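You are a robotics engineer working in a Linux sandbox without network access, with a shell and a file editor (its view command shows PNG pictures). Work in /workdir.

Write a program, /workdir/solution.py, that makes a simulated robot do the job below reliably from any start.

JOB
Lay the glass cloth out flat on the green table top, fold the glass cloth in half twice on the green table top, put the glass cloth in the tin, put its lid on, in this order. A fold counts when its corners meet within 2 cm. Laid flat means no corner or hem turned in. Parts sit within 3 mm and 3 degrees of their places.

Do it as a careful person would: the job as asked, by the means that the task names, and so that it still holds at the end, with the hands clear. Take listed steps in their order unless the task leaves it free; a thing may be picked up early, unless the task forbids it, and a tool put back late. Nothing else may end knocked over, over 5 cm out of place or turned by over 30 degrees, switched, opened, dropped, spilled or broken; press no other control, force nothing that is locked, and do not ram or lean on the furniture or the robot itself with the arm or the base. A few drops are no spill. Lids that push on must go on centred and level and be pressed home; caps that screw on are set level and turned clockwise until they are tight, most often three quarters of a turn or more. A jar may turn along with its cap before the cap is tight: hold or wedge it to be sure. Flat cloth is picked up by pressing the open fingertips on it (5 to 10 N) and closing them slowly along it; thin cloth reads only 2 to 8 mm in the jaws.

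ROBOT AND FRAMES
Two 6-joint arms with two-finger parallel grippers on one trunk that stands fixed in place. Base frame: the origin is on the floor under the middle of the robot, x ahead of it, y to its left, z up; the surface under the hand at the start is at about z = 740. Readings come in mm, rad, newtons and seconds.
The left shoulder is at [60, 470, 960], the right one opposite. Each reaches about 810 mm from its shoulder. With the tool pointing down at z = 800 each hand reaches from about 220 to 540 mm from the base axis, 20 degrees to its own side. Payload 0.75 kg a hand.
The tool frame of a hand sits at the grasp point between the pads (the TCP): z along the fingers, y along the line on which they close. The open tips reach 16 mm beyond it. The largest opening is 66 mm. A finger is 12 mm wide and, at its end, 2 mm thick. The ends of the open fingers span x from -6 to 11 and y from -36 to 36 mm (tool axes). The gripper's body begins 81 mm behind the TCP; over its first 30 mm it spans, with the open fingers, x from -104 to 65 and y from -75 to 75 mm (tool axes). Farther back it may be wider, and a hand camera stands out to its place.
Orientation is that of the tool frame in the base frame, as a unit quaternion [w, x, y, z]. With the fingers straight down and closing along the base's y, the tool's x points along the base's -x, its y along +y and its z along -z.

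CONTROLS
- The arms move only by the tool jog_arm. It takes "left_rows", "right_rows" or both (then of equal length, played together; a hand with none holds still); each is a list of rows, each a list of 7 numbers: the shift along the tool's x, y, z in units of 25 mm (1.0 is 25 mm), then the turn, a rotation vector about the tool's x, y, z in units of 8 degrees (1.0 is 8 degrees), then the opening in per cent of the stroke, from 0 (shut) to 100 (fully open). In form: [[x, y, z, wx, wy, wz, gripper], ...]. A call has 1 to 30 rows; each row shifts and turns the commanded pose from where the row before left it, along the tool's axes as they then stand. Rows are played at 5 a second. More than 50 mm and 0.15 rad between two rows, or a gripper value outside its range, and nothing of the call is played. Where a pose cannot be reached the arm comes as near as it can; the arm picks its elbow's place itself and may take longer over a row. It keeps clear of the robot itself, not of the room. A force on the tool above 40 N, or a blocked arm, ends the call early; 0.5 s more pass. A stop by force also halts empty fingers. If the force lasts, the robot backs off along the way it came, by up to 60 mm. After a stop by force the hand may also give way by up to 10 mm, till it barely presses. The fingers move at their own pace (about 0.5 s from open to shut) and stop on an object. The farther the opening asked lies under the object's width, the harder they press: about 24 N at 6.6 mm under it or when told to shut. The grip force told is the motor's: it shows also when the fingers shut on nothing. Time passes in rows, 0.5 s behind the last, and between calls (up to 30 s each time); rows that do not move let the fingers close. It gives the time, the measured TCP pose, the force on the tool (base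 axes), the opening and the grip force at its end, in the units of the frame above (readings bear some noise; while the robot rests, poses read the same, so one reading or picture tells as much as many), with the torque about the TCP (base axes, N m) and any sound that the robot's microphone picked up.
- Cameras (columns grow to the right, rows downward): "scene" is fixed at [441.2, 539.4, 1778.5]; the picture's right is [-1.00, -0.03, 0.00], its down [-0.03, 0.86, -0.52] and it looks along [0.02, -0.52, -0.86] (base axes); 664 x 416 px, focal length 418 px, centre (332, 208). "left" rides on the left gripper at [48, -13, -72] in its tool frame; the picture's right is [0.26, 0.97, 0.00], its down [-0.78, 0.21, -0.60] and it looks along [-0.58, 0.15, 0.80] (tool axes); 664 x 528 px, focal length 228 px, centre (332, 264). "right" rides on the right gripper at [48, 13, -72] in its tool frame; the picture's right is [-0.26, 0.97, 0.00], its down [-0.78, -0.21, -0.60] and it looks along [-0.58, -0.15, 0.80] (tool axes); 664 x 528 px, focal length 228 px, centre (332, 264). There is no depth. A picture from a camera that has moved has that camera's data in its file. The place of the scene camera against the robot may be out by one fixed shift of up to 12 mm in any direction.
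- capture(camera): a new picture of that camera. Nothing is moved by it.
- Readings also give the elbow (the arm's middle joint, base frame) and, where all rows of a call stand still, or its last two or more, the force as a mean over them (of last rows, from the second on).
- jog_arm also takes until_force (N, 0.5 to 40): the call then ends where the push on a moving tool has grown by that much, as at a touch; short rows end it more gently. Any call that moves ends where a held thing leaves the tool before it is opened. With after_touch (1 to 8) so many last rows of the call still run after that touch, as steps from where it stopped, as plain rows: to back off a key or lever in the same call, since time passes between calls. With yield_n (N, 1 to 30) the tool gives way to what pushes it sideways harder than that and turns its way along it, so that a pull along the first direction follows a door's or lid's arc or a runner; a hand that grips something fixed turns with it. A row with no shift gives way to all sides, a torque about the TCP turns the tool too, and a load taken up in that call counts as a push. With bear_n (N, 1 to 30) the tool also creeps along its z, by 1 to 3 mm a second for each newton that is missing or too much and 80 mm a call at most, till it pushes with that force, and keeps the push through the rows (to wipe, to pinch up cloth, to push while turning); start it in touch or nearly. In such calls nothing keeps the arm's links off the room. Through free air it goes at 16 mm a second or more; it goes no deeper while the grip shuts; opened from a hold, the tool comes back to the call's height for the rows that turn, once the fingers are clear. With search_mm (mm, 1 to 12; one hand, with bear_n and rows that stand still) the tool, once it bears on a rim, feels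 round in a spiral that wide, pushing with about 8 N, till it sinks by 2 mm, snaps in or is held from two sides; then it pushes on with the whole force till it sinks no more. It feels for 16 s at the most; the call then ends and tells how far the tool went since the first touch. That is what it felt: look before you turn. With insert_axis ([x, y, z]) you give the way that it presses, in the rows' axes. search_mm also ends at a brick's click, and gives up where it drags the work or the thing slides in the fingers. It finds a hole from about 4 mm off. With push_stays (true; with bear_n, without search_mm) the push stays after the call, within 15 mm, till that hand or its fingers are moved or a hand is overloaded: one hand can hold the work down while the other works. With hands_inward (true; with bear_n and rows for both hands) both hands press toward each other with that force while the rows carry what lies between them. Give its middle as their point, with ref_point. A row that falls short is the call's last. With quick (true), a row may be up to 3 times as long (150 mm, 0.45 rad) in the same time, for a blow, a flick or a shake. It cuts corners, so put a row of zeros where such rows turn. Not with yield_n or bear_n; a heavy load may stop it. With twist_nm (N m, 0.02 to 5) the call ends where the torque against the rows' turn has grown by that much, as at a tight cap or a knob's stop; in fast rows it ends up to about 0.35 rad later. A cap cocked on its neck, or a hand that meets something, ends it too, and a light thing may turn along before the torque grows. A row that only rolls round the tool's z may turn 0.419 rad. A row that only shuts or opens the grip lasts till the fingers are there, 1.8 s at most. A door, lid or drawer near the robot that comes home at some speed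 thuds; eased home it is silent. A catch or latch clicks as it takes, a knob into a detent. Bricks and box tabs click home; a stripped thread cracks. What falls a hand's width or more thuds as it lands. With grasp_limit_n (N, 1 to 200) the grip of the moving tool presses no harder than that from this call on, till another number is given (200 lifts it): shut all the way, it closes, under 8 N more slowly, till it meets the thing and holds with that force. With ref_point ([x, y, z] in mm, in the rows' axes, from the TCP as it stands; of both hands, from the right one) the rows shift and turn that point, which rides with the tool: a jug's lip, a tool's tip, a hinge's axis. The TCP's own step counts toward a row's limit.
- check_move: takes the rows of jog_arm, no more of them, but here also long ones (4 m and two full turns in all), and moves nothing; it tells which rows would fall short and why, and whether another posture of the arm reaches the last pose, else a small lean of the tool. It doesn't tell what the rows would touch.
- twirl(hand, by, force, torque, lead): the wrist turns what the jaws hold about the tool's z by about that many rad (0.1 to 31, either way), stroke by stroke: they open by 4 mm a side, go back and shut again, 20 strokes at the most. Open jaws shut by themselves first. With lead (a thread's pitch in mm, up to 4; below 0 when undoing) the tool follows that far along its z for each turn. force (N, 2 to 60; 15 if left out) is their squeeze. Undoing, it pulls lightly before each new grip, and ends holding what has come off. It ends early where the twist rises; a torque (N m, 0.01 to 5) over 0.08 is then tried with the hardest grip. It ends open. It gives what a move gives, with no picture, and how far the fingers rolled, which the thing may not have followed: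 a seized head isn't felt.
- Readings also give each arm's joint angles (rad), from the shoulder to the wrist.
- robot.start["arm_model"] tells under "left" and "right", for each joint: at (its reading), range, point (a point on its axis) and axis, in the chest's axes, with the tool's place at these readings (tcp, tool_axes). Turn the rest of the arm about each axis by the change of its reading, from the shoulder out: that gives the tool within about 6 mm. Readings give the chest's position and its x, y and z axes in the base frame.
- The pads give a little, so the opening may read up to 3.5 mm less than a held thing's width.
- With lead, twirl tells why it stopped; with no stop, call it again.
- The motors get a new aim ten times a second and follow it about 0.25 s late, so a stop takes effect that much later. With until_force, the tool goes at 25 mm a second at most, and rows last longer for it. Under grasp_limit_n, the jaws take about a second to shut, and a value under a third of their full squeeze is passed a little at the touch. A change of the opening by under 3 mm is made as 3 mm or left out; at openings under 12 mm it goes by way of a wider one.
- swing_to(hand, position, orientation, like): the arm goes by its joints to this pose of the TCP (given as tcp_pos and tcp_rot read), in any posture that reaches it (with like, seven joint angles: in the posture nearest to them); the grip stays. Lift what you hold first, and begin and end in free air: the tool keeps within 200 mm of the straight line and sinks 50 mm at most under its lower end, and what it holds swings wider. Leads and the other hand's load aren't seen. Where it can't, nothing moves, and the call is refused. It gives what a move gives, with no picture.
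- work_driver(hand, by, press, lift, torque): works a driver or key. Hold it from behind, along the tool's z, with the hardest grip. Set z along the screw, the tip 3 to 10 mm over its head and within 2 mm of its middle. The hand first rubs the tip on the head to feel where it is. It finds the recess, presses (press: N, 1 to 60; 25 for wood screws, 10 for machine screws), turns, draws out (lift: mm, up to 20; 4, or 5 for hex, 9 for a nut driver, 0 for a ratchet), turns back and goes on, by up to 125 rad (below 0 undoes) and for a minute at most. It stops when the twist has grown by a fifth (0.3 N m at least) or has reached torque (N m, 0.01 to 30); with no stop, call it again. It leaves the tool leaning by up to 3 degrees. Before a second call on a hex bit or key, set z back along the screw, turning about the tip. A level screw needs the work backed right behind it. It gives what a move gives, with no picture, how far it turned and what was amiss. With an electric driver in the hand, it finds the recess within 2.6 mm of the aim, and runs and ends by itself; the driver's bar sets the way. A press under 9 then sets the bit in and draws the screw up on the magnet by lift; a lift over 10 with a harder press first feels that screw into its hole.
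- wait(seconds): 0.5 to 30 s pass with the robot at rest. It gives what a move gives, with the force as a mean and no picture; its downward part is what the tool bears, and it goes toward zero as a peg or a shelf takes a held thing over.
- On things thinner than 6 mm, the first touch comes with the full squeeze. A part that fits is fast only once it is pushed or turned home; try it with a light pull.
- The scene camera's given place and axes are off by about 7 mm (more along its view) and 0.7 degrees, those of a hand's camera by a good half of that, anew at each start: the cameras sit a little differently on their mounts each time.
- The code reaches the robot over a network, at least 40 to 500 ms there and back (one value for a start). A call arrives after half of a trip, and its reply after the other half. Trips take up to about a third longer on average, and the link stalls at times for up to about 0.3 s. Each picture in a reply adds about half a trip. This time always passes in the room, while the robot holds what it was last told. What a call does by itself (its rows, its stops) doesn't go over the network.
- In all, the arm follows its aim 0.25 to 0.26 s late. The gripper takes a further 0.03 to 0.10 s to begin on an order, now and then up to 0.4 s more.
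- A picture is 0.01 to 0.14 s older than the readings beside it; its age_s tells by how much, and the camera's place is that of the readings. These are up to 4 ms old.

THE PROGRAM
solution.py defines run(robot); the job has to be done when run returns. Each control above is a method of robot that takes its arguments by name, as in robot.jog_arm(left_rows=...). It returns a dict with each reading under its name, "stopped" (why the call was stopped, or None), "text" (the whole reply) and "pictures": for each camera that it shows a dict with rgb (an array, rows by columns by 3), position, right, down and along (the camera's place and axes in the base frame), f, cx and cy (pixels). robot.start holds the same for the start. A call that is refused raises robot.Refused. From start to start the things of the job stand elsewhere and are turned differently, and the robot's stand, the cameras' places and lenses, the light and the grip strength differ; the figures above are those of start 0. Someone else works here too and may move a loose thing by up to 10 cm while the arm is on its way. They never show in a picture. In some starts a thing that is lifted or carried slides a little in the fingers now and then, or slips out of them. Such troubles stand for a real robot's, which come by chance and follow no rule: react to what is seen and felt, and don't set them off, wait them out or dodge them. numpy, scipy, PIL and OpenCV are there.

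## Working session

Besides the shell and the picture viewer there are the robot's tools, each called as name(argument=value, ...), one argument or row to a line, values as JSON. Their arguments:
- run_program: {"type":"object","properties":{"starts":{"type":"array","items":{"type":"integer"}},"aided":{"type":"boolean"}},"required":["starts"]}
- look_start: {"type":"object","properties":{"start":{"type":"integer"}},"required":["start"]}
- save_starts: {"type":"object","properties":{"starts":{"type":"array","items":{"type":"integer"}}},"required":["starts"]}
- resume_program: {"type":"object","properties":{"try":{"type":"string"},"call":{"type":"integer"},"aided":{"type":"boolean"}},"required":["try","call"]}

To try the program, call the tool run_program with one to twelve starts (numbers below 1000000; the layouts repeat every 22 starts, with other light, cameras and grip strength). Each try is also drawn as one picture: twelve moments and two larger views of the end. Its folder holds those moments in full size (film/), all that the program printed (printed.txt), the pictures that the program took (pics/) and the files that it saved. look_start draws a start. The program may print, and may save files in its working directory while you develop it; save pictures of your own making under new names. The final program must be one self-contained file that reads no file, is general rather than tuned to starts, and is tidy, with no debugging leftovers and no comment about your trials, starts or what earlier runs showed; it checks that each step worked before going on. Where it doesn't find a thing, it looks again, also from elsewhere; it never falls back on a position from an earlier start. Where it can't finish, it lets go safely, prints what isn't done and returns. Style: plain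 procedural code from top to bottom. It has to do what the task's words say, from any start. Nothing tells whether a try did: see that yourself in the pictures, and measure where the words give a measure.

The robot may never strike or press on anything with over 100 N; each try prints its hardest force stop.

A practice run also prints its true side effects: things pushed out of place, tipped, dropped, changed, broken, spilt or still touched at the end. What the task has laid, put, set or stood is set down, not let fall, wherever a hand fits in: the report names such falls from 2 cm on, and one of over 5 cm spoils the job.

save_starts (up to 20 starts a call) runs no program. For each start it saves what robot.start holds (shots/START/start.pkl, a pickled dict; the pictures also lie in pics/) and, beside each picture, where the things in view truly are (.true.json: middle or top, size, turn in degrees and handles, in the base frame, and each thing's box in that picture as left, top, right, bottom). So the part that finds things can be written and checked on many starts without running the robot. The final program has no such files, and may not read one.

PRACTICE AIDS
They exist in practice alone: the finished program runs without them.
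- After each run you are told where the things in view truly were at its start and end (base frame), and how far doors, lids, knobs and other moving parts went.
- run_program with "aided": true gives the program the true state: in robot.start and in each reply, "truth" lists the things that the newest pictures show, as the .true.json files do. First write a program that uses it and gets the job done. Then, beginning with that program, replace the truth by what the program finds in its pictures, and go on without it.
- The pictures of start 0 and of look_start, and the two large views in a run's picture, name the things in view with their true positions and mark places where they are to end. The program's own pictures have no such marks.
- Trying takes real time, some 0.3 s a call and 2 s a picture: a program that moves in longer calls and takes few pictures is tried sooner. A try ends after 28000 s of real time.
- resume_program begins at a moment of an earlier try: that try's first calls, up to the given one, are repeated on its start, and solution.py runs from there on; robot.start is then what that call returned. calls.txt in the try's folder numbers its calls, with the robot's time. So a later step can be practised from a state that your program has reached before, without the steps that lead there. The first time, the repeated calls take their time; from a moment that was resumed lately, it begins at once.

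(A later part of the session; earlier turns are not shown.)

```bash
cd /workdir; cat dev/parts/p1* dev/parts/p5*
```

```text
"""Lay the glass cloth flat, fold it twice, put it in the tin and put the lid on.

Lengths are in mm and angles in degrees; places are in the base frame. The pose
of a hand is the point between its fingertips together with the tool's axes.
"""
from itertools import product

import cv2
import numpy as np
from scipy.ndimage import gaussian_filter1d, map_coordinates
from scipy.optimize import least_squares
from scipy.spatial.transform import Rotation

HANDS = ("left", "right")
SIDE = {"left": 1.0, "right": -1.0}
OTHER = {"left": "right", "right": "left"}
UP = np.array([0.0, 0.0, 1.0])

# The arms and their grippers.
UPPER_ARM, FOREARM, WRIST_TO_TCP = 305.9, 300.0, 200.0
STROKE = 66.0
TIP = np.array([4.0, 0.0, 16.0])
GRIPPER_HULL = np.array([[x, s * y, z] for s in (1, -1) for x, y, z in (
    (56, 27, -64), (68, 27, -80), (44, 51, -80), (20, 75, -81), (-20, 75, -81), (-62, 50, -81),
    (-104, 25, -81), (-132, 25, -105), (37, 40, -55), (18, 54, -40), (-18, 54, -40))], float)
FINGER_HULL = np.array([[4, y, z] for y in (-16, 16) for z in (16, -24)], float)
GRIPPER_BALLS = np.array([
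    (0, 0, -5, 20), (0, 22, -50, 20), (0, -22, -50, 20), (58, 0, -76, 32), (-50, 0, -118, 20),
    (-102, 0, -116, 33), (0, 0, -130, 38), (0, 0, -165, 40), (0, 0, -200, 45),
    *((0, y, -95, 22) for y in (-60, -30, 0, 30, 60))], float)
BALL_RADII = np.r_[GRIPPER_BALLS[:, 3], np.full(5, 48.0)]
STAND_FRONT, STAND_TOP = 184.0, 865.0

# The things of the job.
TABLE = 740.0
CLOTH, STRIPE, STRIPE_PITCH, PLY = 346.0, 8.0, 43.7, 1.1
TIN_HALF, TIN_FLOOR, TIN_RIM = 112.7, 744.0, 790.0
LID_HALF, LID_PLATE, KNOB_TOP, KNOB_WIDTH = 114.0, 751.0, 774.0, 24.0

state = {}


class Unfinished(Exception):
    """A step of the job cannot be done."""


# ---------------------------------------------------------------- geometry

def unit(v):
    return np.asarray(v, float) / (np.linalg.norm(v, axis=-1, keepdims=True) + 1e-9)


def dot(a, b):
    return (a * b).sum(axis=-1)


def distance(a, b):
    return np.linalg.norm(np.subtract(a, b), axis=-1)


def at(xy, z):
    return np.array([xy[0], xy[1], z], float)


def direction(angle):
    return np.array([np.cos(np.radians(angle)), np.sin(np.radians(angle))])


def bearing(v):
    return np.degrees(np.arctan2(v[1], v[0]))


def wrapped(angle, period=360.0):
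    return (angle + period / 2) % period - period / 2


def about_z(angle):
    return Rotation.from_euler("z", angle, degrees=True).as_matrix()


def tool_axes(heading, tilt=0.0, roll=0.0):
    """Fingers down, leaning by tilt toward heading and closing across it; roll leans them sideways."""
    angles = np.stack(np.broadcast_arrays(heading, roll, np.negative(tilt)), axis=-1)
    return Rotation.from_euler("ZXY", angles, degrees=True).as_matrix() @ np.diag([-1.0, 1.0, -1.0])


def heading_of(axes):
    return bearing(axes[:, 1]) - 90


def angle_between(axes, other):
    return np.degrees(np.arccos(np.clip(((axes * other).sum(axis=(-1, -2)) - 1) / 2, -1, 1)))


# ---------------------------------------------------------------- arm model

def azimuth(hand, place):
    return bearing(np.asarray(place)[:2] - state["shoulder"][hand][:2])


def joint_lines(hand, tcp, axes):
    """Axis and a point on it for each of the six joints, from the shoulder out."""
    shoulder, fingers = state["shoulder"][hand], axes[..., 2]
    wrist = tcp - WRIST_TO_TCP * fingers
    arm = wrist - shoulder
    out, span = unit(arm * [1, 1, 0]), np.linalg.norm(arm, axis=-1)
    cosine = (span ** 2 + UPPER_ARM ** 2 - FOREARM ** 2) / (2 * span * UPPER_ARM)
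    rise = (np.arctan2(arm[..., 2], dot(arm, out)) + np.arccos(np.minimum(cosine, 1.0)))[..., None]
    elbow = shoulder + UPPER_ARM * (np.cos(rise) * out + np.sin(rise) * UP)
    forearm, across = unit(wrist - elbow), np.cross(UP, out)
    return [(UP, shoulder), (across, shoulder), (across, elbow), (forearm, wrist),
            (unit(np.cross(forearm, fingers)), wrist), (fingers, wrist)]


def wrist_roll(hand, tip, axes):
    bend = joint_lines(hand, tip - axes @ TIP, axes)[4][0]
    return np.degrees(np.arctan2(dot(bend, axes[..., 0]), dot(bend, axes[..., 1])))


def within_reach(hand, tip, axes, margin=0.0):
    lines = joint_lines(hand, tip - axes @ TIP, axes)
    (_, shoulder), (across, _), (_, elbow), (forearm, wrist), (bend, _), (fingers, _) = lines
    return ((distance(wrist, shoulder) < 586 - margin) & (elbow[..., 2] > shoulder[2] + 60)
            & (dot(forearm, fingers) > -0.5) & (dot(forearm, fingers) < 0.975)
            & (dot(bend, across) > 0.25) & (np.abs(wrist_roll(hand, tip, axes)) < 150))


def misalignment(lines, offsets):
    """Rigid motion of the tool that results from offsets of the joint readings."""
    turn, shift = np.eye(3), np.zeros(3)
    for (axis, point), offset in list(zip(lines, offsets))[::-1]:
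        step = cv2.Rodrigues(np.radians(offset) * axis)[0]
        turn, shift = step @ turn, step @ (shift - point) + point
    return turn, shift


def read_pose(hand):
    w, x, y, z = state["readings"][hand + "_tcp_rot"]
    return (np.array(state["readings"][hand + "_tcp_pos"], float),
            Rotation.from_quat([x, y, z, w]).as_matrix())


def corrected(hand, tcp, axes):
    turn, shift = misalignment(joint_lines(hand, tcp, axes), state["offsets"][hand])
    return turn @ (tcp + axes @ TIP) + shift, turn @ axes


def pose_of(hand):
    """Where the fingertips truly are."""
    return corrected(hand, *read_pose(hand))


def aim_of(hand):
    """Where the fingertips were last sent."""
    return corrected(hand, *state["aim"][hand])


def as_read(hand, tip, axes):
    """The readings at which the fingertips truly have this pose."""
    tcp, read = tip - axes @ TIP, axes
    for _ in range(4):
        turn, shift = misalignment(joint_lines(hand, tcp, read), state["offsets"][hand])
        tcp, read = turn.T @ (tip - axes @ TIP - shift), turn.T @ axes
    return tcp, read


def turn_between(hand, start, end):
    """The turn from one pose to another (in tool axes) that does not pass the wrist's stop."""
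    turn = Rotation.from_matrix(start[1].T @ end[1]).as_rotvec()
    (base, roll), (last_base, last_roll) = (
        (azimuth(hand, tip), wrapped(heading_of(axes) - azimuth(hand, tip)))
        for tip, axes in (start[:2], end[:2]))
    swing = wrapped(last_base - base) + last_roll - roll
    if abs(swing) > 100 and swing * (start[1] @ turn)[2] < 0:
        turn -= 2 * np.pi * unit(turn)
    return turn


def on_gripper(tip, axes, points):
    """Where points given in the tool's frame are."""
    return tip + (points - TIP) @ np.swapaxes(axes, -1, -2)


def clear_of_things(tip, axes):
    """Whether the gripper stays off the table, the stand and the tin's walls."""
    body, fingers = on_gripper(tip, axes, GRIPPER_HULL), on_gripper(tip, axes, FINGER_HULL)
    blocked = (body[..., 2] < TABLE + 20) | (body[..., 0] < STAND_FRONT) & (body[..., 2] < STAND_TOP)
    blocked = blocked.any(axis=-1)
    for points, inside in ((body, 0), (fingers, TIN_HALF - 12)) if "tin" in state else ():
        off_centre = square_distance(points[..., :2], state["tin"])
        blocked |= ((off_centre > inside) & (off_centre < TIN_HALF + 12)
                    & (points[..., 2] < TIN_RIM + 10)).any(axis=-1)
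    return ~blocked


def square_distance(points, place):
    """Half the side of the square about place (x, y, yaw) on which each point lies."""
    return np.abs((points - place[:2]) @ about_z(place[2])[:2, :2]).max(axis=-1)


def least_tilt(hand, tip, heading, low=0, high=45, margin=0.0):
    """The most upright tilt with which the hand gets there, or None."""
    for tilt in range(low, high + 1, 3):
        axes = tool_axes(heading, tilt)
        if within_reach(hand, tip, axes, margin):
            return tilt if clear_of_things(tip, axes) else None
    return None


def arm_balls(hand, tip, axes):
    """The centres of balls with BALL_RADII that cover the gripper and the forearm."""
    (_, elbow), (_, wrist) = joint_lines(hand, tip - axes @ TIP, axes)[2:4]
    return np.concatenate([on_gripper(tip, axes, GRIPPER_BALLS[:, :3]),
                           np.linspace(wrist, elbow, 6, axis=-2)[..., 1:, :]], axis=-2)


def gap_between(one, other):
    """The free space between two arms given as balls; one may be a stack of them."""
    return (distance(one[..., None, :], other) - BALL_RADII[:, None] - BALL_RADII).min(axis=(-1, -2))


def postures(hand, tip, candidates, costs, margin=0.0):
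    """Those of the candidate axes with which a hand can be at tip and their costs, cheapest first."""
    usable = within_reach(hand, tip, candidates, margin) & clear_of_things(tip, candidates)
    order = np.flatnonzero(usable & np.isfinite(costs))
    order = order[np.argsort(costs[order])][:500]
    return candidates[order], costs[order]


def keep_apart(tips, ways):
    """The cheapest postures in which the hands don't touch, as (axes by hand, cost), or None.

    A hand that has no ways given is taken to be parked.
    """
    if not all(len(costs) for _, costs in ways.values()):
        return None
    tips = {hand: tips.get(hand, parking(hand)[0]) for hand in HANDS}
    (left, left_costs), (right, right_costs) = (ways.get(hand, (parking(hand)[1][None], [0.0])) for hand in HANDS)
    left_balls = arm_balls("left", tips["left"], left)
    best, least = None, np.inf
    for axes, cost, balls in zip(right, right_costs, arm_balls("right", tips["right"], right)):
        count = np.searchsorted(left_costs, least - cost)
        if count == 0:
            break
        gaps = gap_between(left_balls[:count], balls)
        totals = np.where(gaps > 20, 1.5 * np.maximum(40 - gaps, 0) + left_costs[:count] + cost, np.inf)
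        if totals.min() < least:
            best, least = {"left": left[np.argmin(totals)], "right": axes}, totals.min()
    return best and ({hand: best[hand] for hand in ways}, least)


# ---------------------------------------------------------------- moving

def grip_width(hand):
    return state["readings"][hand + "_grip_width"]


def follow(paths, speed=240.0, rest=0, **options):
    """Take hands through their waypoints (tip, axes, opening); None keeps a value.

    The hands' paths have equally many waypoints and are played together.
    Returns False if the motion was stopped early.
    """
    rows = {hand: [] for hand in paths}
    for waypoints in zip(*paths.values()):
        legs, count = {}, 1
        for hand, (tip, axes, opening) in zip(paths, waypoints):
            last_tip, last_axes = aim_of(hand)
            start = state["aim"][hand]
            goal = start if tip is None and axes is None else as_read(
                hand, last_tip if tip is None else np.asarray(tip, float), last_axes if axes is None else axes)
            shift = goal[0] - start[0]
            turn = turn_between(hand, start, goal)
            count = max(count, int(np.linalg.norm(shift) / (speed / 5)) + 1,
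                        int(np.degrees(np.linalg.norm(turn)) / 8.4) + 1)
            legs[hand] = (start[1], shift, turn)
            state["aim"][hand] = goal
            if opening is not None:
                state["opening"][hand] = min(100.0, 100.0 * opening / STROKE)
        for hand, (axes, shift, turn) in legs.items():
            for _ in range(count):
                row = [*(axes.T @ shift / count / 25), *(np.degrees(turn) / count / 8)]
                rows[hand].append([round(float(v), 5) for v in row + [state["opening"][hand]]])
                axes = axes @ cv2.Rodrigues(turn / count)[0]
    for hand in rows:
        rows[hand] += [[0.0] * 6 + [float(state["opening"][hand])]] * rest
    arrived = True
    for first in range(0, len(next(iter(rows.values()))), 30):
        batch = {hand + "_rows": rows[hand][first:first + 30] for hand in rows}
        reply = state["readings"] = state["robot"].jog_arm(**batch, **options)
        arrived = not reply["stopped"] and "out of reach" not in reply["text"]
        if not arrived:
            break
    if not arrived or any(distance(read_pose(hand)[0], state["aim"][hand][0]) > 45 for hand in paths):
        note("LOST", reply["stopped"], [(h, read_pose(h)[0], state["aim"][h][0]) for h in paths], [l for l in reply["text"].split("\n") if not l.startswith(("left_", "right_", "chest", "time", "truth"))][:3])  #D
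        lose_aim(paths)
        arrived = False
    trace(paths)  #D
    return arrived


def lose_aim(hands):
    """After a motion that ended early, all that is known of the hands' aims is where they are."""
    for hand in hands:
        state["aim"][hand] = read_pose(hand)
        state["adrift"].add(hand)


def regain_aim(hand):
    """Send a hand in free air to its aim outright, so that later steps start from a known pose."""
    tcp, axes = state["aim"][hand]
    try:
        state["readings"] = state["robot"].swing_to(
            hand=hand, position=tcp.tolist(), like=[*state["readings"][hand + "_joint angles"][:-1], 0.0],
            orientation=np.roll(Rotation.from_matrix(axes).as_quat(), 1).tolist())
        state["adrift"].discard(hand)
    except state["robot"].Refused as refusal:
        note("REFUSED", refusal)  #D
        lose_aim([hand])


def move(goals, speed=240.0, rest=0, **options):
    return follow({hand: [goal] for hand, goal in goals.items()}, speed, rest, **options)


def set_grip(hands, opening):
    """Open or shut the fingers; if a stop halts them on the way, they are told again."""
    return any(move({hand: (None, None, opening) for hand in hands}, rest=1) for _ in range(3))


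def come_down(hand, tip, axes, tolerance):
    """Lower a hand onto a pose in free air, which friction and weight hold it off.

    Each descent comes the same way and allows for what the last one missed by.
    """
    aim, aside = tip + 5 * UP, at(8 * direction(azimuth(hand, tip) + 90), 0)
    for _ in range(5):
        follow({hand: [(aim + aside + 30 * UP, axes, None), (aim + 14 * UP, None, None), (aim, None, None)]},
               speed=80, rest=2)
        miss = tip - pose_of(hand)[0]
        note("came down", miss)  #D
        if np.linalg.norm(miss * [1, 1, 0.5]) < tolerance:
            return
        aim = aim + np.clip(miss, -12, 12)


def parking(hand):
    """A pose back over the stand, out of the scene camera's view of the table."""
    return np.array([150.0, SIDE[hand] * 200, 930.0]), tool_axes(-SIDE[hand] * 70), STROKE


def drawn_in(hand, tip, axes):
    """The tip, or if the arm can't stretch so far, a point that much nearer the shoulder."""
    inward = at(unit(state["shoulder"][hand][:2] - tip[:2]), 0)
    return next((tip + step * inward for step in range(0, 90, 10)
                 if within_reach(hand, tip + step * inward, axes)), tip)


def route(hand, start, goal, height):
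    """Waypoints from one pose to another by way of that height."""
    far = distance(goal[0][:2], start[0][:2]) > 60
    rise, over = (drawn_in(hand, at(tip, max(tip[2], height)), axes) if far else tip
                  for tip, axes in (start[:2], goal[:2]))
    return [(rise, start[1], None), (over, *goal[1:]), goal]
< truncated lines 365-774 >
...NDS})
        move({hand: (at(start, floor + 24), None, None) for hand, start in starts.items()}, speed=100, rest=3)
        press(starts, floor + 4)
        follow({hand: [(tip + aim_of(hand)[0] - way[0][0], axes, None) for tip, axes in way]
                for hand, way in ways.items()}, speed=70, rest=1)
        draw_up(starts, floor)
        state["spine"] += turn
        return True
    return False


def either_hand(place, turn=0.0):
    """The choices for sliding the cloth with one hand: the nearer hand and the whole turn first."""
    return [({hand: place}, share * turn) for share in (1.0, 0.5, 0.0)
            for hand in sorted(HANDS, key=lambda hand: -SIDE[hand] * place[1])]


def plan_carry(stations, start=None, upright=True, lean=0.0):
    """Paths through stations (tips by hand) that twist the held cloth least, and their cost.

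    The hands stand upright if they can, or else keep the tilt of their pinch; their fingers lean away
    from the robot by lean. Stations out of reach are left out; the cost is then endless.
    """
    def run_of(tips):
        return bearing(tips["left"] - tips["right"]) if len(tips) == 2 else 0.0

    poses = dict(start or {hand: aim_of(hand) for hand in stations[0]})
    paths, total = {hand: [] for hand in poses}, 0.0
    first_run = run_of({hand: tip for hand, (tip, _) in poses.items()})
    grip = {hand: heading_of(axes) - first_run for hand, (_, axes) in poses.items()}
    tilts = {hand: 0.0 if upright else bearing(-state["pinched"][hand][1][2, ::-2]) for hand in poses}
    for tips in stations:
        height = min(tip[2] for tip in tips.values()) - TABLE
        leaning = cv2.Rodrigues(-np.radians(lean) * at(direction(run_of(tips)), 0))[0]
        ways, weights = {}, [0.35 if upright else 2.5, 0, 0.25 if height > 45 else 2.0]
        for hand, (last_tip, last_axes) in poses.items():
            wanted = grip[hand] + run_of(tips)
            candidates = leaning @ about_z(wanted) @ CARRYING_AXES
            costs = (0.4 * angle_between(candidates, leaning @ tool_axes(wanted, tilts[hand]))
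                     + weights @ np.abs(CARRYING_ANGLES) + 0.25 * angle_between(candidates, last_axes))
            unwinding = np.abs(wrist_roll(hand, tips[hand], candidates) - wrist_roll(hand, last_tip, last_axes))
            ways[hand] = postures(hand, tips[hand], candidates, np.where(unwinding < 130, costs, np.inf))
        plan = keep_apart(tips, ways)
        total += plan[1] if plan else np.inf
        if plan:
            for hand in poses:
                poses[hand] = tips[hand], plan[0][hand]
                paths[hand].append((*poses[hand], None))
    return paths, total


def carry(stations, speed, **options):
    """Take the held cloth through stations. Returns whether it is still held."""
    paths, _ = plan_carry(stations, **options)
    if all(paths.values()):
        follow(paths, speed)
    return all(holds_cloth(hand) for hand in paths)


def dragging(ends, back, drop, floor=TABLE):
    """Stations on which cloth that hangs down by drop is dragged out from ends + back to ends."""
    return [{hand: at(end[:2] + share * np.asarray(back), floor + 7 + rise * drop)
             for hand, end in ends.items()} for share, rise in
            ((1.0, 1.11), (0.98, 1.02), (0.75, 0.82), (0.5, 0.55), (0.25, 0.24), (0.1, 0.07), (0.03, 0.01), (0, 0))]


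def abreast(x, z, span):
    """Tips for both hands holding a hem crosswise, z over the table."""
    return {hand: np.array([x, state["middle"] + SIDE[hand] * span / 2, TABLE + z]) for hand in HANDS}


def hands_apart():
    return np.linalg.norm(pose_of("left")[0] - pose_of("right")[0])


# ---------------------------------------------------------------- laying it flat

def square_corners(view, leeway):
    """The corners of the cloth if it is a full square with straight hems, give or take leeway; else none."""
    corners = view["area"] > (1.015 - 0.004 * leeway) * CLOTH ** 2 and rectangle(view, 0) or []
    note("flat?", corners and [np.array([c[k] for c in corners]) for k in ("side", "missing", "bend")])  #D
    is_square = all(corner["side"] > CLOTH - 5 - leeway and corner["bend"] < 7 + leeway for corner in corners)
    return corners if is_square else []


def brush_corner(corner):
    """Brush open a corner that stands up or is turned in on top."""
    spot = edge_spot(corner["place"], corner["inward"], "ear")
    for hand in sorted(HANDS, key=lambda hand: distance(state["shoulder"][hand][:2], spot["place"])):
        axes = hover_over({hand: dict(spot, margin=spot["margin"] / 2)})
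        if axes:
            note("EAR", hand, corner["place"], corner["missing"])  #D
            press_on({hand: spot}, axes)
            return brush({hand: 52}, -at(spot["edges"][0], 0))


def bluntness(corner):
    return np.maximum(corner["angles"] - 95, 0).mean()


def failures_at(corner):
    """A cost for each time that pinching has failed there."""
    return 20 * sum(distance(corner["place"], place) < 25 for place in state["failed"])


def likely_hems(view, luck):
    """The pairs of corners that most likely end one hem, the best first.

    In a heap the corners nearest the robot lie free. After the cloth has been laid,
    the corners that hung down (far: 1, near: -1) are truer than those that were held.
    Folded cloth has them across from its spine, where only the top layer is to be taken.
    Half open cloth has them at the ends of a straight side of full length.
    """
    corners, around, area = corners_of(view), len(view["outline"]), view["area"] / CLOTH ** 2
    heaped = area < 0.45
    for corner in corners:
        offset = corner["place"] - view["centre"]
        trailing = -offset @ direction(state["spine"]) if state["folds"] else offset[0] * (state["hung"] or -heaped)
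        corner["doubt"] = luck() + failures_at(corner) + (
            0.5 * bluntness(corner) - 0.4 * trailing if heaped or state["folds"] else bluntness(corner) - 0.025 * trailing)
    options = []
    for left in corners:
        for right in corners:
            gap = left["place"] - right["place"]
            apart, length = abs(wrapped(left["index"] - right["index"], around)), np.linalg.norm(gap)
            askew = abs(wrapped(bearing(gap) - 90))
            full = area < 0.8 and CLOTH - 35 < length and apart < 1.1 * length
            kind = "top" if state["folds"] or full and area < 0.62 else "corner"
            if 60 < length < CLOTH + 25 and askew < 115:
                options.append((left["doubt"] + right["doubt"] + 0.2 * askew
                                + (-45 if full else 200 * max(abs(apart / around - 0.24) - 0.06, 0)),
                                hem_spots(left, right, kind=kind, care=0.3 if heaped else 1.0)))
    options.sort(key=lambda option: option[0])
    note("options", [(o[0], o[1]["left"]["place"], o[1]["right"]["place"]) for o in options[:3]])  #D
    draw("survey", view, [c["place"] for c in corners], [(o[1]["left"]["place"], o[1]["right"]["place"]) for o in options[:1]])  #D
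    return [hem for _, hem in options[:5]]


def length_of(hem):
    return np.linalg.norm(hem["left"]["place"] - hem["right"]["place"])


def pull_corner(pulls):
    """Do the cheapest of the pulls (cost, corner, where to) that a hand can."""
    for _, corner, end in sorted(pulls, key=lambda pull: pull[0] + failures_at(pull[1])):
        if (end[0] < NEAR_HEM + 55 or square_distance(end, state["tin"]) < TIN_HALF + 35
                or square_distance(end, state["lid"]) < LID_HALF + 25):
            continue
        spot, stations = corner_spot(corner, corner["inward"], care=0.1), [at(end, TABLE + 20)]
        for hand in sorted(HANDS, key=lambda hand: -SIDE[hand] * (corner["place"][1] + end[1])):
            plan = plan_pinch({hand: spot})
            if plan and plan_carry([{hand: stations[0]}], {hand: over(spot, plan[0][hand])[:2]})[1] < np.inf:
                note("pull", hand, corner["place"], end)  #D
                park([OTHER[hand]])
                if take({hand: spot}):
                    carry([{hand: tip} for tip in [aim_of(hand)[0] + 35 * UP] + stations], 120)
                    let_go([hand])
                return
    state["misses"] += 1


def part_corners(view, hem):
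    """Draw one end of a hem away from the other, so that there is room for both hands."""
    pulls = []
    for hand, corner in hem.items():
        for angle in range(0, 360, 20):
            for length in (90, 130):
                end = corner["place"] + length * direction(angle)
                gain = (np.linalg.norm(end - hem[OTHER[hand]]["place"])
                        + 0.3 * np.linalg.norm(end - view["centre"]))
                remote = np.linalg.norm(end - [360.0, state["middle"] / 2])
                pulls.append((bluntness(corner) - gain + 0.3 * remote, corner, end))
    pull_corner(pulls)


def fetch_cloth(view, luck):
    """Draw the cloth by one corner toward where both hands reach it."""
    way = np.array([410.0, state["middle"] / 2]) - view["centre"]
    way = way if np.linalg.norm(way) > 40 else 90 * direction(180 + 10 * luck())
    pull_corner([(0.3 * bluntness(corner) - (corner["place"] - view["centre"]) @ unit(way) + luck(),
                  corner, np.maximum(corner["place"] + way + 25 * unit(way), [NEAR_HEM + 60, -np.inf]))
                 for corner in corners_of(view, widest=165)])


def stretch_hem():
    """Lift the cloth clear of the table and part the hands until its hem is just taut.

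    Returns how far apart they are then, or None if the cloth slips out.
    """
    tips = {hand: aim_of(hand)[0] for hand in HANDS}
    span = min(hands_apart() - 8, CLOTH - 75)
    middle = (tips["left"] + tips["right"]) / 2
    lifted = {hand: middle + span / 2 * unit(tips[hand] - middle) + 80 * UP for hand in HANDS}
    held = carry([lifted, abreast(440, 200, span), abreast(440, 400, span)], 220)
    while held and span < CLOTH + 40:
        span += 24 if span < CLOTH - 100 else 12
        held = carry([abreast(440, 400, span)], 120)
        note("span", span, hands_apart(), span - hands_apart())  #D
        if held and span - hands_apart() > 14:
            return hands_apart() + 2
    return span if held else None


def over_the_edge(end, span):
    """Stations on which the hanging cloth dips between table and stand and is drawn out to end.

    The table's edge wipes open what is turned under.
    """
    edge = state["top"][0, 0]
    return [abreast(x, z, span) for x, z in ((edge - 36, 365), (edge - 36, 250), (edge + 110, 205),
                                             (edge + 220, 100), (end - 45, 24), (end - 12, 10), (end, 7))]


def lay_out(span, inward):
    """Drag the hanging cloth onto the table and let go: away from the robot if that is asked for and can be done.

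    Returns about where its centre lies.
    """
    ways = [] if inward else [over_the_edge(x, span) for x in (610, 595, 580)]
    ways += [dragging(abreast(NEAR_HEM + 10, 0, span), [x - NEAR_HEM - 10, 0], CLOTH - 10)
             for x in range(700, 400, -20)]
    stations = next((way for way in ways if plan_carry([way[0], way[-1]])[1] < 260), ways[-1])
    start, end = stations[0]["left"][0], stations[-1]["left"][0]
    state["hung"] = 1 if start > end else -1
    note("lay", start, end)  #D
    if not carry(stations[:1], 200):
        return set_down()
    if carry(stations[1:], 200):
        sweep_out()
    else:
        let_go(HANDS)
    return np.array([end + np.clip(start - end, -CLOTH, CLOTH) / 2, state["middle"]])


def set_down():
    """After a slip, put back what a hand has barely lifted, or drag it out so that its corners come to show."""
    note("SLIPPED", {hand: (pose_of(hand)[0], grip_width(hand)) for hand in HANDS})  #D
    holding = [hand for hand in HANDS if holds_cloth(hand)]
    if len(holding) != 1:
        return let_go(holding) if holding else None
    hand, empty = holding[0], OTHER[holding[0]]
    tip, axes = aim_of(empty)
    move({empty: (drawn_in(empty, tip + [0, 60 * SIDE[empty], 60], axes), None, STROKE)})
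    if aim_of(hand)[0][2] < TABLE + 170:
        carry([{hand: at(state["pinched"][hand][0], TABLE + 20)}], 120)
    else:
        park([empty])
        end = {hand: np.array([NEAR_HEM + 45, state["middle"] + 20 * SIDE[hand]])}
        carry(dragging(end, [330, 0], 1.25 * CLOTH), 200)
    let_go([hand])


def turn_cloth(view, turn):
    """Turn the cloth about its centre, and draw that to the middle of the table."""
    note("TURN", view["centre"], turn)  #D
    on_cloth = view["outline"][np.argmin(distance(view["outline"], view["centre"]))]
    if cv2.pointPolygonTest(view["outline"].astype(np.float32), view["centre"].tolist(), False) > 0:
        on_cloth = view["centre"]
    slide(either_hand(on_cloth, turn), on_cloth, [420.0, max(state["middle"], beside_tin() + 245)] - view["centre"])


def hang_and_lay(view, hem):
    """Lift the cloth by the hem that the hands hold and drag it out. Returns about where it lies then, or None.

    Cloth that was folded twice is still folded once afterwards.
    """
    area, run = view["area"] / CLOTH ** 2, hem["left"]["place"] - hem["right"]["place"]
    inward = area < 0.6 or (view["centre"] - hem["right"]["place"]) @ [run[1], -run[0]] > 0
    inward = inward and not (state["hung"] > 0 and area > 0.93 and state["lays"] > 1)
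    open_to = np.sign(run @ direction(state["spine"] - 90 * SIDE[state["free"]]))
    span = stretch_hem()
    state.update(lays=state["lays"] + 1, pulls=0, spine=-90 * open_to,
                 folds=int(state["folds"] == 2 and bool(span) and span < 0.7 * CLOTH))
    return lay_out(span, inward) if span else set_down()


def spread(view, luck):
    """One step toward a flat cloth: hang it by a hem and drag it out, or draw it to where that can be done.

    Returns about where it lies then, or None.
    """
    hems, centre = likely_hems(view, luck), view["centre"]
    hem = next((hem for hem in hems if plan_pinch(hem)), None)
    is_best = hem and (abs(length_of(hem) - length_of(hems[0])) < 0.01
                       or view["area"] > 0.9 * CLOTH ** 2 and length_of(hem) > CLOTH - 25)
    opened = hems and (view["area"] > 0.6 * CLOTH ** 2 or length_of(hems[0]) > CLOTH - 35)
    may_pull = state["pulls"] < 2
    state["pulls"] += 1
    if state["misses"] > 1:
        turn_cloth(view, 45)
        centre, state["misses"] = None, 0
    elif hems and length_of(hems[0]) < 150 and abs(centre[1] - state["middle"] / 2) < 170 and may_pull:
        part_corners(view, hems[0])
        state["folds"] = 0
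    elif opened and not is_best and may_pull:
        turn_cloth(view, wrapped(180 - bearing((hems[0]["left"]["place"] + hems[0]["right"]["place"]) / 2 - centre)))
        centre, state["hung"] = None, -1
    elif hem is None or not is_best and may_pull:
        fetch_cloth(view, luck)
        centre, state["hung"], state["folds"] = None, 0, 0
    elif take(hem):
        centre = hang_and_lay(view, hem)
    return centre
```

```bash
cd /workdir; cat dev/parts/p6*; cat dev/dbg.py
```

```text
# ---------------------------------------------------------------- folding

FAR_END = 428.0
GRIP_DEPTH = 47.0
FOLD_GAP = 18.0


def middle_spots(view, corners):
    """The spots at which the hands take the cloth on the line that halves it.

    That line runs beside a stripe, on the side toward the end whose hem is red.
    """
    near_left, near_right, far_right, far_left = (corner["place"] for corner in corners)
    left, right = (near_left + far_left) / 2, (near_right + far_right) / 2
    along = unit(far_left + far_right - near_left - near_right)
    across = bearing(along) + 90
    ends = [(near_right + 0.25 * (near_left - near_right), 1), (far_right + 0.25 * (far_left - far_right), -1)]
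    near, far = (redness(view, end + way * np.arange(-2.0, 16.0)[:, None] * along, across).sum() for end, way in ends)
    note("ends", near, far)  #D
    stripe = along if near > far else -along
    return {"left": spot_at(left, across + 180, [across + 180], "sheet", care=5.0, stripe=stripe),
            "right": spot_at(right, across, [across], "sheet", care=5.0, stripe=stripe)}


def holding(centre, turn, span, z):
    """Tips for both hands holding a line of cloth, turned from crosswise by turn, z over the table."""
    return {hand: at(np.add(centre, SIDE[hand] * span / 2 * direction(turn + 90)), TABLE + z) for hand in HANDS}


def held_line():
    """The middle between the hands, how far their line is turned from crosswise, and its length."""
    left, right = (aim_of(hand)[0][:2] for hand in HANDS)
    return (left + right) / 2, bearing(left - right) - 90, hands_apart()


def fold_in_half(spots):
    """Lift the cloth by its middle line until its halves hang together, and drag it out over the table's edge.

    That wipes open what is turned under. Returns whether the cloth was pinched.
    """
    if not take(spots):
        return False
    middle, lie, span = held_line()
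    true_cloth("taken", True); note("grips", [grip_width(hand) for hand in HANDS], span)  #D
    edge, y = state["top"][0, 0], state["middle"]
    hanging = [holding(middle, lie, span, z) for z in (40, 120, 210)]
    hanging += [holding([edge + x, y], 0, span, z) for x, z in ((60, 210), (-36, 210), (-36, 120), (55, 112))]
    dragged = [holding([edge + x, y], 0, span, z) for x, z in ((135, 72), (195, 34), (230, 15), (245, 11))]
    if carry(hanging, 120, upright=False) and carry(dragged, 120, upright=False, lean=-30):
        let_go(HANDS, opening=STROKE)
    else:
        set_down()
    return True


def turn_strip(view):
    """Turn the strip, pressing on both its halves, until it points at the robot.

    Returns where its centre goes, or None if the hands can't do it.
    """
    goal = np.array([458.0, max(0.0, beside_tin() + 172) + 0.3 * min(state["middle"], 0)])
    choices = []
    for reach in (100, 80):
        for spine in (-90, 90) if state["middle"] <= 0 else (90, -90):
            turn = wrapped(spine - state["spine"])
            far = "left" if turn < 0 else "right"
            outward = direction(-turn)
            if abs(turn) < 120:
                choices.append(({far: view["centre"] + reach * outward, OTHER[far]: view["centre"] - 125 * outward}, turn))
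    return goal if slide(choices, view["centre"], goal - view["centre"]) else None


def end_spots(view, corners):
    """The spots at which the hands take the strip's near end; the fingers close along the strip.

    It is noted which hand gets the corner at which the layers lie free of each other,
    how long the strip is and how far from this end its stripes begin.
    """
    near, far = (corners[0], corners[3]), (corners[1], corners[2])
    if near[0]["place"][0] > far[0]["place"][0]:
        near, far = far, near
    along = bearing(far[0]["place"] - near[0]["place"])
    joined, free = (corner_spot(corner, along, kind, care=5.0) for corner, kind in zip(near, ("joined", "free")))
    state["free"] = "left" if free["place"][1] > joined["place"][1] else "right"
    state["length"] = np.mean([distance(one["place"], other["place"]) for one, other in zip(near, far)])
    state["first stripe"] = first_stripe(view, joined["place"], *joined["edges"])[0]
    note("strip", state["length"], state["first stripe"], first_stripe(view, free["place"], *free["edges"]), first_stripe(view, free["place"], *free["edges"][::-1]))  #D
    return {hand: free if hand == state["free"] else joined for hand in HANDS}


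def holds_both_layers():
    """Whether the hands hold the strip's end, and the one at the free corner two layers of it."""
    free = state["free"]
    return holds_cloth(OTHER[free]) and grip_width(free) > 1.6 * PLY and not jammed(free, 2)


def lies_bare(hand, spot):
    """Whether the table shows where the corner of a spot lay, so that no layer was left behind."""
    shot = snap(hand)
    points = spot["place"] + np.mgrid[4:23:2, 6:31:2].reshape(2, -1).T @ spot["edges"]
    pixels = project(shot, np.c_[points, np.full(len(points), TABLE)])
    white, green = (map_coordinates(shot[key].astype(float), pixels.T[::-1], order=0).mean() for key in ("white", "green"))
    note("bare?", hand, white, green)  #D
    return white < 0.2 * green


def brush_open(hem, outward):
    """Brush a pinched hem open, which is to lie at these places by hand: outward is 1 or -1 (toward the robot).

    Returns how far beyond its place the hem is seen at the free corner, or None.
    """
    run = bearing(hem["left"] - hem["right"])
    way = outward * at(direction(run - 90), 0)
    places = {hand: place[:2] - (GRIP_DEPTH + 17) * way[:2] for hand, place in hem.items()}
    paths, _ = plan_carry([{hand: at(place, TABLE + z) for hand, place in places.items()} for z in (70, 24)],
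                          upright=False, lean=5 * outward)
    follow({hand: [(tip, axes, PINCHES["ear"][1]) for tip, axes, _ in path] for hand, path in paths.items()}, speed=100, rest=3)
    press(places, TABLE + 4)
    ends("pressed")  #D
    strokes, beyond = {}, {}
    for hand in HANDS:
        place = pose_of(hand)[0][:2]
        depth = depth_inside(table_view([snap(hand)], place, 105, 0.7, TABLE + 4), place, -way[:2])
        strokes[hand] = np.clip((depth or STROKE) - 15, 25, STROKE - 13)
        beyond[hand] = depth and depth + (place - hem[hand][:2]) @ way[:2]
        note("stroke", hand, depth, beyond[hand])  #D
    brush(strokes, way)
    return beyond[state["free"]]


def lift_end(spots):
    """Pinch the strip's end and lift it. Unless both layers come up, it is put back. Returns whether they do."""
    if not take(spots):
        return False
    middle, lie, span = held_line()
    ends("taken", spots)  #D
    if holds_both_layers():
        carry([holding(middle + 35 * direction(lie), lie, span, 60)], 80, upright=False)
        ends("lifted")  #D
        if holds_both_layers() and lies_bare(state["free"], spots[state["free"]]):
            return True
        carry([holding(middle - 8 * direction(lie), lie, span, 20)], 80, upright=False)
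    let_go(HANDS, TABLE + 5, 34)
    brush_open(holding(middle - GRIP_DEPTH * direction(lie), lie, span - 6, 0), -1)
    ends("back")  #D
    return False


def far_corner(y):
    """The free corner of the strip's far end and the strip's bearing there, or None."""
    view = table_view([snap(hand) for hand in HANDS], [FAR_END + 85, y], 170, 1.0, TABLE + 4)
    draw("lower", view)  #D
    if view["outline"] is None:
        return None
    outline = view["outline"]
    left, right = (np.argmax(outline @ direction(45 * SIDE[hand])) for hand in HANDS)
    end = np.roll(outline, -right, axis=0)[:(left - right) % len(outline) + 1]
    if not 110 < len(end) < 260:
        return None
    lie = bearing(end[-45:-15].mean(axis=0) - end[15:45].mean(axis=0)) - 90
    note("lower", end[-1], end[0], lie, len(end))  #D
    return end[-1 if state["free"] == "left" else 0], lie


def short_of(corner, lie, span, short, z, inset=15):
    """Tips that hold the strip's end short of the far end, which has this free corner, and z over the table."""
    middle = corner - SIDE[state["free"]] * (inset + span / 2) * direction(lie + 90)
    return holding(middle - short * direction(lie), lie, span, z)


def fold_again():
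    """Draw the strip's lifted end toward the robot, then roll it over onto the other end.

    The fingers lean after it, so that they do not crease it. The farther the other end has been drawn along,
    the more cloth they hold, and the sooner they let go. Returns whether the ends were laid on each other.
    """
    ((_, y), _, span), free = held_line(), state["free"]
    carry([holding([x, y], -3 * SIDE[free], span, z) for x, z in ((280, 130), (215, 185))], 100, upright=False)
    carry([holding([FAR_END - 150, y], 0, span, 160)], 100, upright=False, lean=-10)
    station = holding([FAR_END - 85, y], 0, span, 112)
    for _ in range(2):
        carry([station], 100, upright=False, lean=-25)
        move({hand: (None, None, None) for hand in HANDS}, rest=1)
        ends("out")  #D
        end = holds_both_layers() and far_corner(held_line()[0][1])
        if not end:
            set_down()
            return False
        last, station = station, short_of(*end, span, 85, 112)
        if distance(station[free], last[free]) < 18:
            break
    depth = GRIP_DEPTH + np.clip(FAR_END - end[0][0], -24, 24) / 2
    carry([short_of(*end, span, depth + short, z) for short, z in ((20, 72), (4, 35))], 70, upright=False, lean=-30)
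    move({hand: (None, None, None) for hand in HANDS}, rest=1)
    goals = short_of(*end, span, depth, 17)
    trail = {hand: aim_of(hand)[0] - pose_of(hand)[0] for hand in HANDS}
    move({hand: (goals[hand] + at(trail[free], trail[hand][2]), None, None) for hand in HANDS}, speed=50, rest=1)
    ends("laid"); note("AIM", depth, trail, [pose_of(hand)[0] - goals[hand] for hand in HANDS])  #D
    held = holds_both_layers()
    move({hand: (aim_of(hand)[0] + 7 * UP, None, 28) for hand in HANDS}, rest=3)
    carry([short_of(*end, span, depth - 32, 70)], 80, upright=False, lean=-25)
    ends("up")  #D
    state["overshoot"] = brush_open(short_of(*end, span - 4, 0, 0, inset=17), 1) or 0.0
    ends("done")  #D
    return held


def top_layer_offset(view, corners):
    """How far the top layer ends short of the free corner, lengthwise and sideways, as its stripes tell.

    It is endless if they don't run straight up to that corner.
    """
    spot = corner_spot(corners[3 if state["free"] == "left" else 2], state["spine"])
    stripes = [first_stripe(view, spot["place"], *edges) for edges in (spot["edges"], spot["edges"][::-1])]
    note("stripes", stripes, state["first stripe"], state["overshoot"], "L", corners[3 if state["free"] == "left" else 1]["side"], state["length"])  #D
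    starts, regularity = np.transpose(stripes)
    offset = wrapped(starts - [state["first stripe"], -1.5] - 12, STRIPE_PITCH) + 12
    return offset if regularity.min() > 0.45 else np.full(2, np.inf)


def folded_corners(view):
    """The corners of the folded cloth, beginning with those of its spine, or None if its layers are astray.

    It is a rectangle of the right size only if its layers lie on each other.
    """
    if state["folds"] == 1:
        _, (length, width), angle = cv2.minAreaRect(view["outline"].astype(np.float32))
        state["spine"] += wrapped(angle + 90 * (length > width) - state["spine"], 180)
    corners = rectangle(view, state["spine"] + 180)
    note("folded?", corners and [np.array([c[k] for c in corners]) for k in ("side", "missing", "bend")])  #D
    if not corners or not all(-32 < corner["side"] - side < 21 and corner["missing"] < 18
                              for corner, side in zip(corners, (CLOTH / state["folds"], CLOTH / 2) * 2)):
        return None
    state["spine"] = bearing(corners[2]["place"] - corners[3]["place"]) - 90
    return corners

# ---- debugging only
import pickle as _pk, time as _tm, os as _os
_D={'caps':[],'t0':_tm.time(),'truth':{},'log':None}
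def _fmt(x):
    if isinstance(x,np.ndarray): return '['+' '.join(_fmt(v) for v in x)+']'
    if isinstance(x,(float,np.floating)): return '%.1f'%x if abs(x)>=3 else '%.2f'%x
    if isinstance(x,(list,tuple)): return '('+' '.join(_fmt(v) for v in x)+')'
    if isinstance(x,dict): return ' '.join('%s=%s'%(k,_fmt(v)) for k,v in x.items())
    return str(x)
def note(*a):
    if _D['log'] is None: _D['log']=open(_os.environ.get('DLOG','log.txt'),'a')
    _D['log'].write('%5.1f '%state.get('readings',{}).get('time',0)+' '.join(_fmt(x) for x in a)+'\n'); _D['log'].flush()
def posture(R):
    h,r,t=Rotation.from_matrix(R@np.diag([-1.,1,-1])).as_euler('ZXY',degrees=True); return 'hd %.0f tl %.0f ro %.0f'%(h,-t,r)
def trace(hands):
    r=state['readings']; _D['calls']=_D.get('calls',0)+1
    for h in hands:
        p,R=pose_of(h); a=aim_of(h)[0]
        note('  .',h[0],p,'lag',p-a,posture(R),'F',np.array(r[h+'_force']),'g',r[h+'_grip_width'],'w%.0f'%(_tm.time()-_D['t0']))
def record(camera,reply):
    for t in reply.get('truth') or []:
        if 'centre' in t: _D['truth'][t['name']]=t
    _D['caps'].append(dict(cam=camera,truth=reply.get('truth'),read={k:v for k,v in state['readings'].items() if k not in('pictures','text','truth','arm_model')},pic={k:v for k,v in reply['pictures'][camera].items() if k!='rgb'},
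       cal=dict(offsets={k:v.copy() for k,v in state['offsets'].items()},mount=dict(state['mount']),tin=state.get('tin'),top=state.get('top'))))
    _pk.dump(_D['caps'],open('caps.pkl','wb'))
def true_cloth(tag,fresh=False):
    if fresh: record('scene',state['robot'].capture(camera='scene'))
    c=_D['truth'].get('glass cloth')
    if c: note('TRUE',tag,'open',c['lies_open'],'top',c['top_z'],np.array(c['own_corners']).astype(int).tolist())
    return c and np.array(c['own_corners'])
def true_thing(name):
    t=_D['truth'].get(name)
    if t: note('TRUE',name,t['centre'],t['yaw'],'tilt',t['tilt'])
def draw(tag,view,marks=(),lines=()):
    im=view['rgb'].copy(); im[~view['known']]//=2
    def px(p): return tuple(int(round(v)) for v in ((np.array(p[:2])-view['origin'])/view['cell']))
    if view.get('outline') is not None:
        for p in view['outline']: 
            u=px(p)
            if 0<=u[1]<im.shape[0] and 0<=u[0]<im.shape[1]: im[u[1],u[0]]=(255,255,0)
    for m in marks: cv2.circle(im,px(m),3,(255,0,255),1)
    for a,b in lines: cv2.line(im,px(a),px(b),(0,0,255),1)
    c=_D['truth'].get('glass cloth')
    im=cv2.resize(im,(330,330),interpolation=cv2.INTER_AREA if im.shape[0]>330 else cv2.INTER_LINEAR); k=330/view['rgb'].shape[0]
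    im=np.ascontiguousarray(im.transpose(1,0,2)[::-1,::-1])
    if c:
        for i,p in enumerate(c['own_corners']):
            u=px(p); u=(int(330-u[1]*k),int(330-u[0]*k)); cv2.drawMarker(im,u,(0,0,0),cv2.MARKER_CROSS,7); cv2.putText(im,str(i),(u[0]+3,u[1]-3),0,.4,(0,0,0))
    _D['n']=_D.get('n',0)+1
    cv2.imwrite('%s%03d_%s.png'%(_os.environ.get('DPRE','d'),_D['n'],tag),im[...,::-1])
def dump_state(tag):
    d={k:v for k,v in state.items() if k not in('robot','sightings','readings','pressed')}
    d['sightings']=[dict(s,views=[({k:v for k,v in sh.items() if k not in('rgb','smooth','green','blue','white','red')},e) for sh,e in s['views']]) for s in state['sightings']]
    _pk.dump(d,open('state_%s.pkl'%tag,'wb')); note('STATE',tag)
def start_no():
    return int(_os.getcwd().split('start')[-1].split('_')[0])
def resume(robot,path):
    state.clear(); state.update(_pk.load(open(path,'rb'))); state.update(robot=robot,readings=robot.start,adrift=set(HANDS)); state['pinched']={}
    if not state.get('sightings'): state['sightings']=[]; globals()['calibrate']=lambda:None
    state['aim']={h:read_pose(h) for h in HANDS}
    state['opening']={h:(0. if grip_width(h)<14 else min(100.,grip_width(h)/.65)) for h in HANDS}
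def variant(name):
    for k in range(999):
        try: _os.makedirs('/workdir/cnt/%s_%d'%(name,k)); note('VARIANT',k); return k
        except FileExistsError: pass
def closeup(tag,hand,place,half=70):
    draw(tag,table_view([snap(hand)],np.array(place[:2],float),half,0.5))
def pairs(tag):
    c=true_cloth(tag,True); d=sorted(round(float(np.linalg.norm(c[i]-c[j]))) for i in range(4) for j in range(i))
    note('PAIRS',tag,d[:2] if d[2]>100 and d[1]<100 else d)
_D['limit']=1e9
def out_of_time():
    if state['readings']['time']>_D['limit']: raise Unfinished('debug time limit')
def ends(tag,spots=None):
    hand=state["free"]; c=true_cloth(tag,True)
    if c is None: return
    if tag=='taken': _D['near']=list(np.argsort(distance(c[:,:2],spots[hand]['place']))[:2])
    near=_D['near']; far=[i for i in range(4) if i not in near]; tip=pose_of(hand)[0]; m=[1,SIDE[hand],1]
    ref=at(c[far,:2].mean(axis=0),TABLE) if tag not in('taken','lifted') else tip
    f=lambda p:((p-ref)*m).round().astype(int).tolist()
    note('ENDS',tag,hand[0],'top',*[f(c[i]) for i in near],'low',*[f(c[i]) for i in far],'hp %.0f lp %.0f'%(distance(*c[near]),distance(*c[far])),'max %.0f xy %.0f'%(max(distance(a,b) for a in c for b in c),max(distance(a[:2],b[:2]) for a in c for b in c)),'tip',f(tip),'ref',ref.round().astype(int).tolist(),'g',[grip_width(h) for h in (hand,OTHER[hand])])
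    if tag in("up","done","back"): snap(hand)
```

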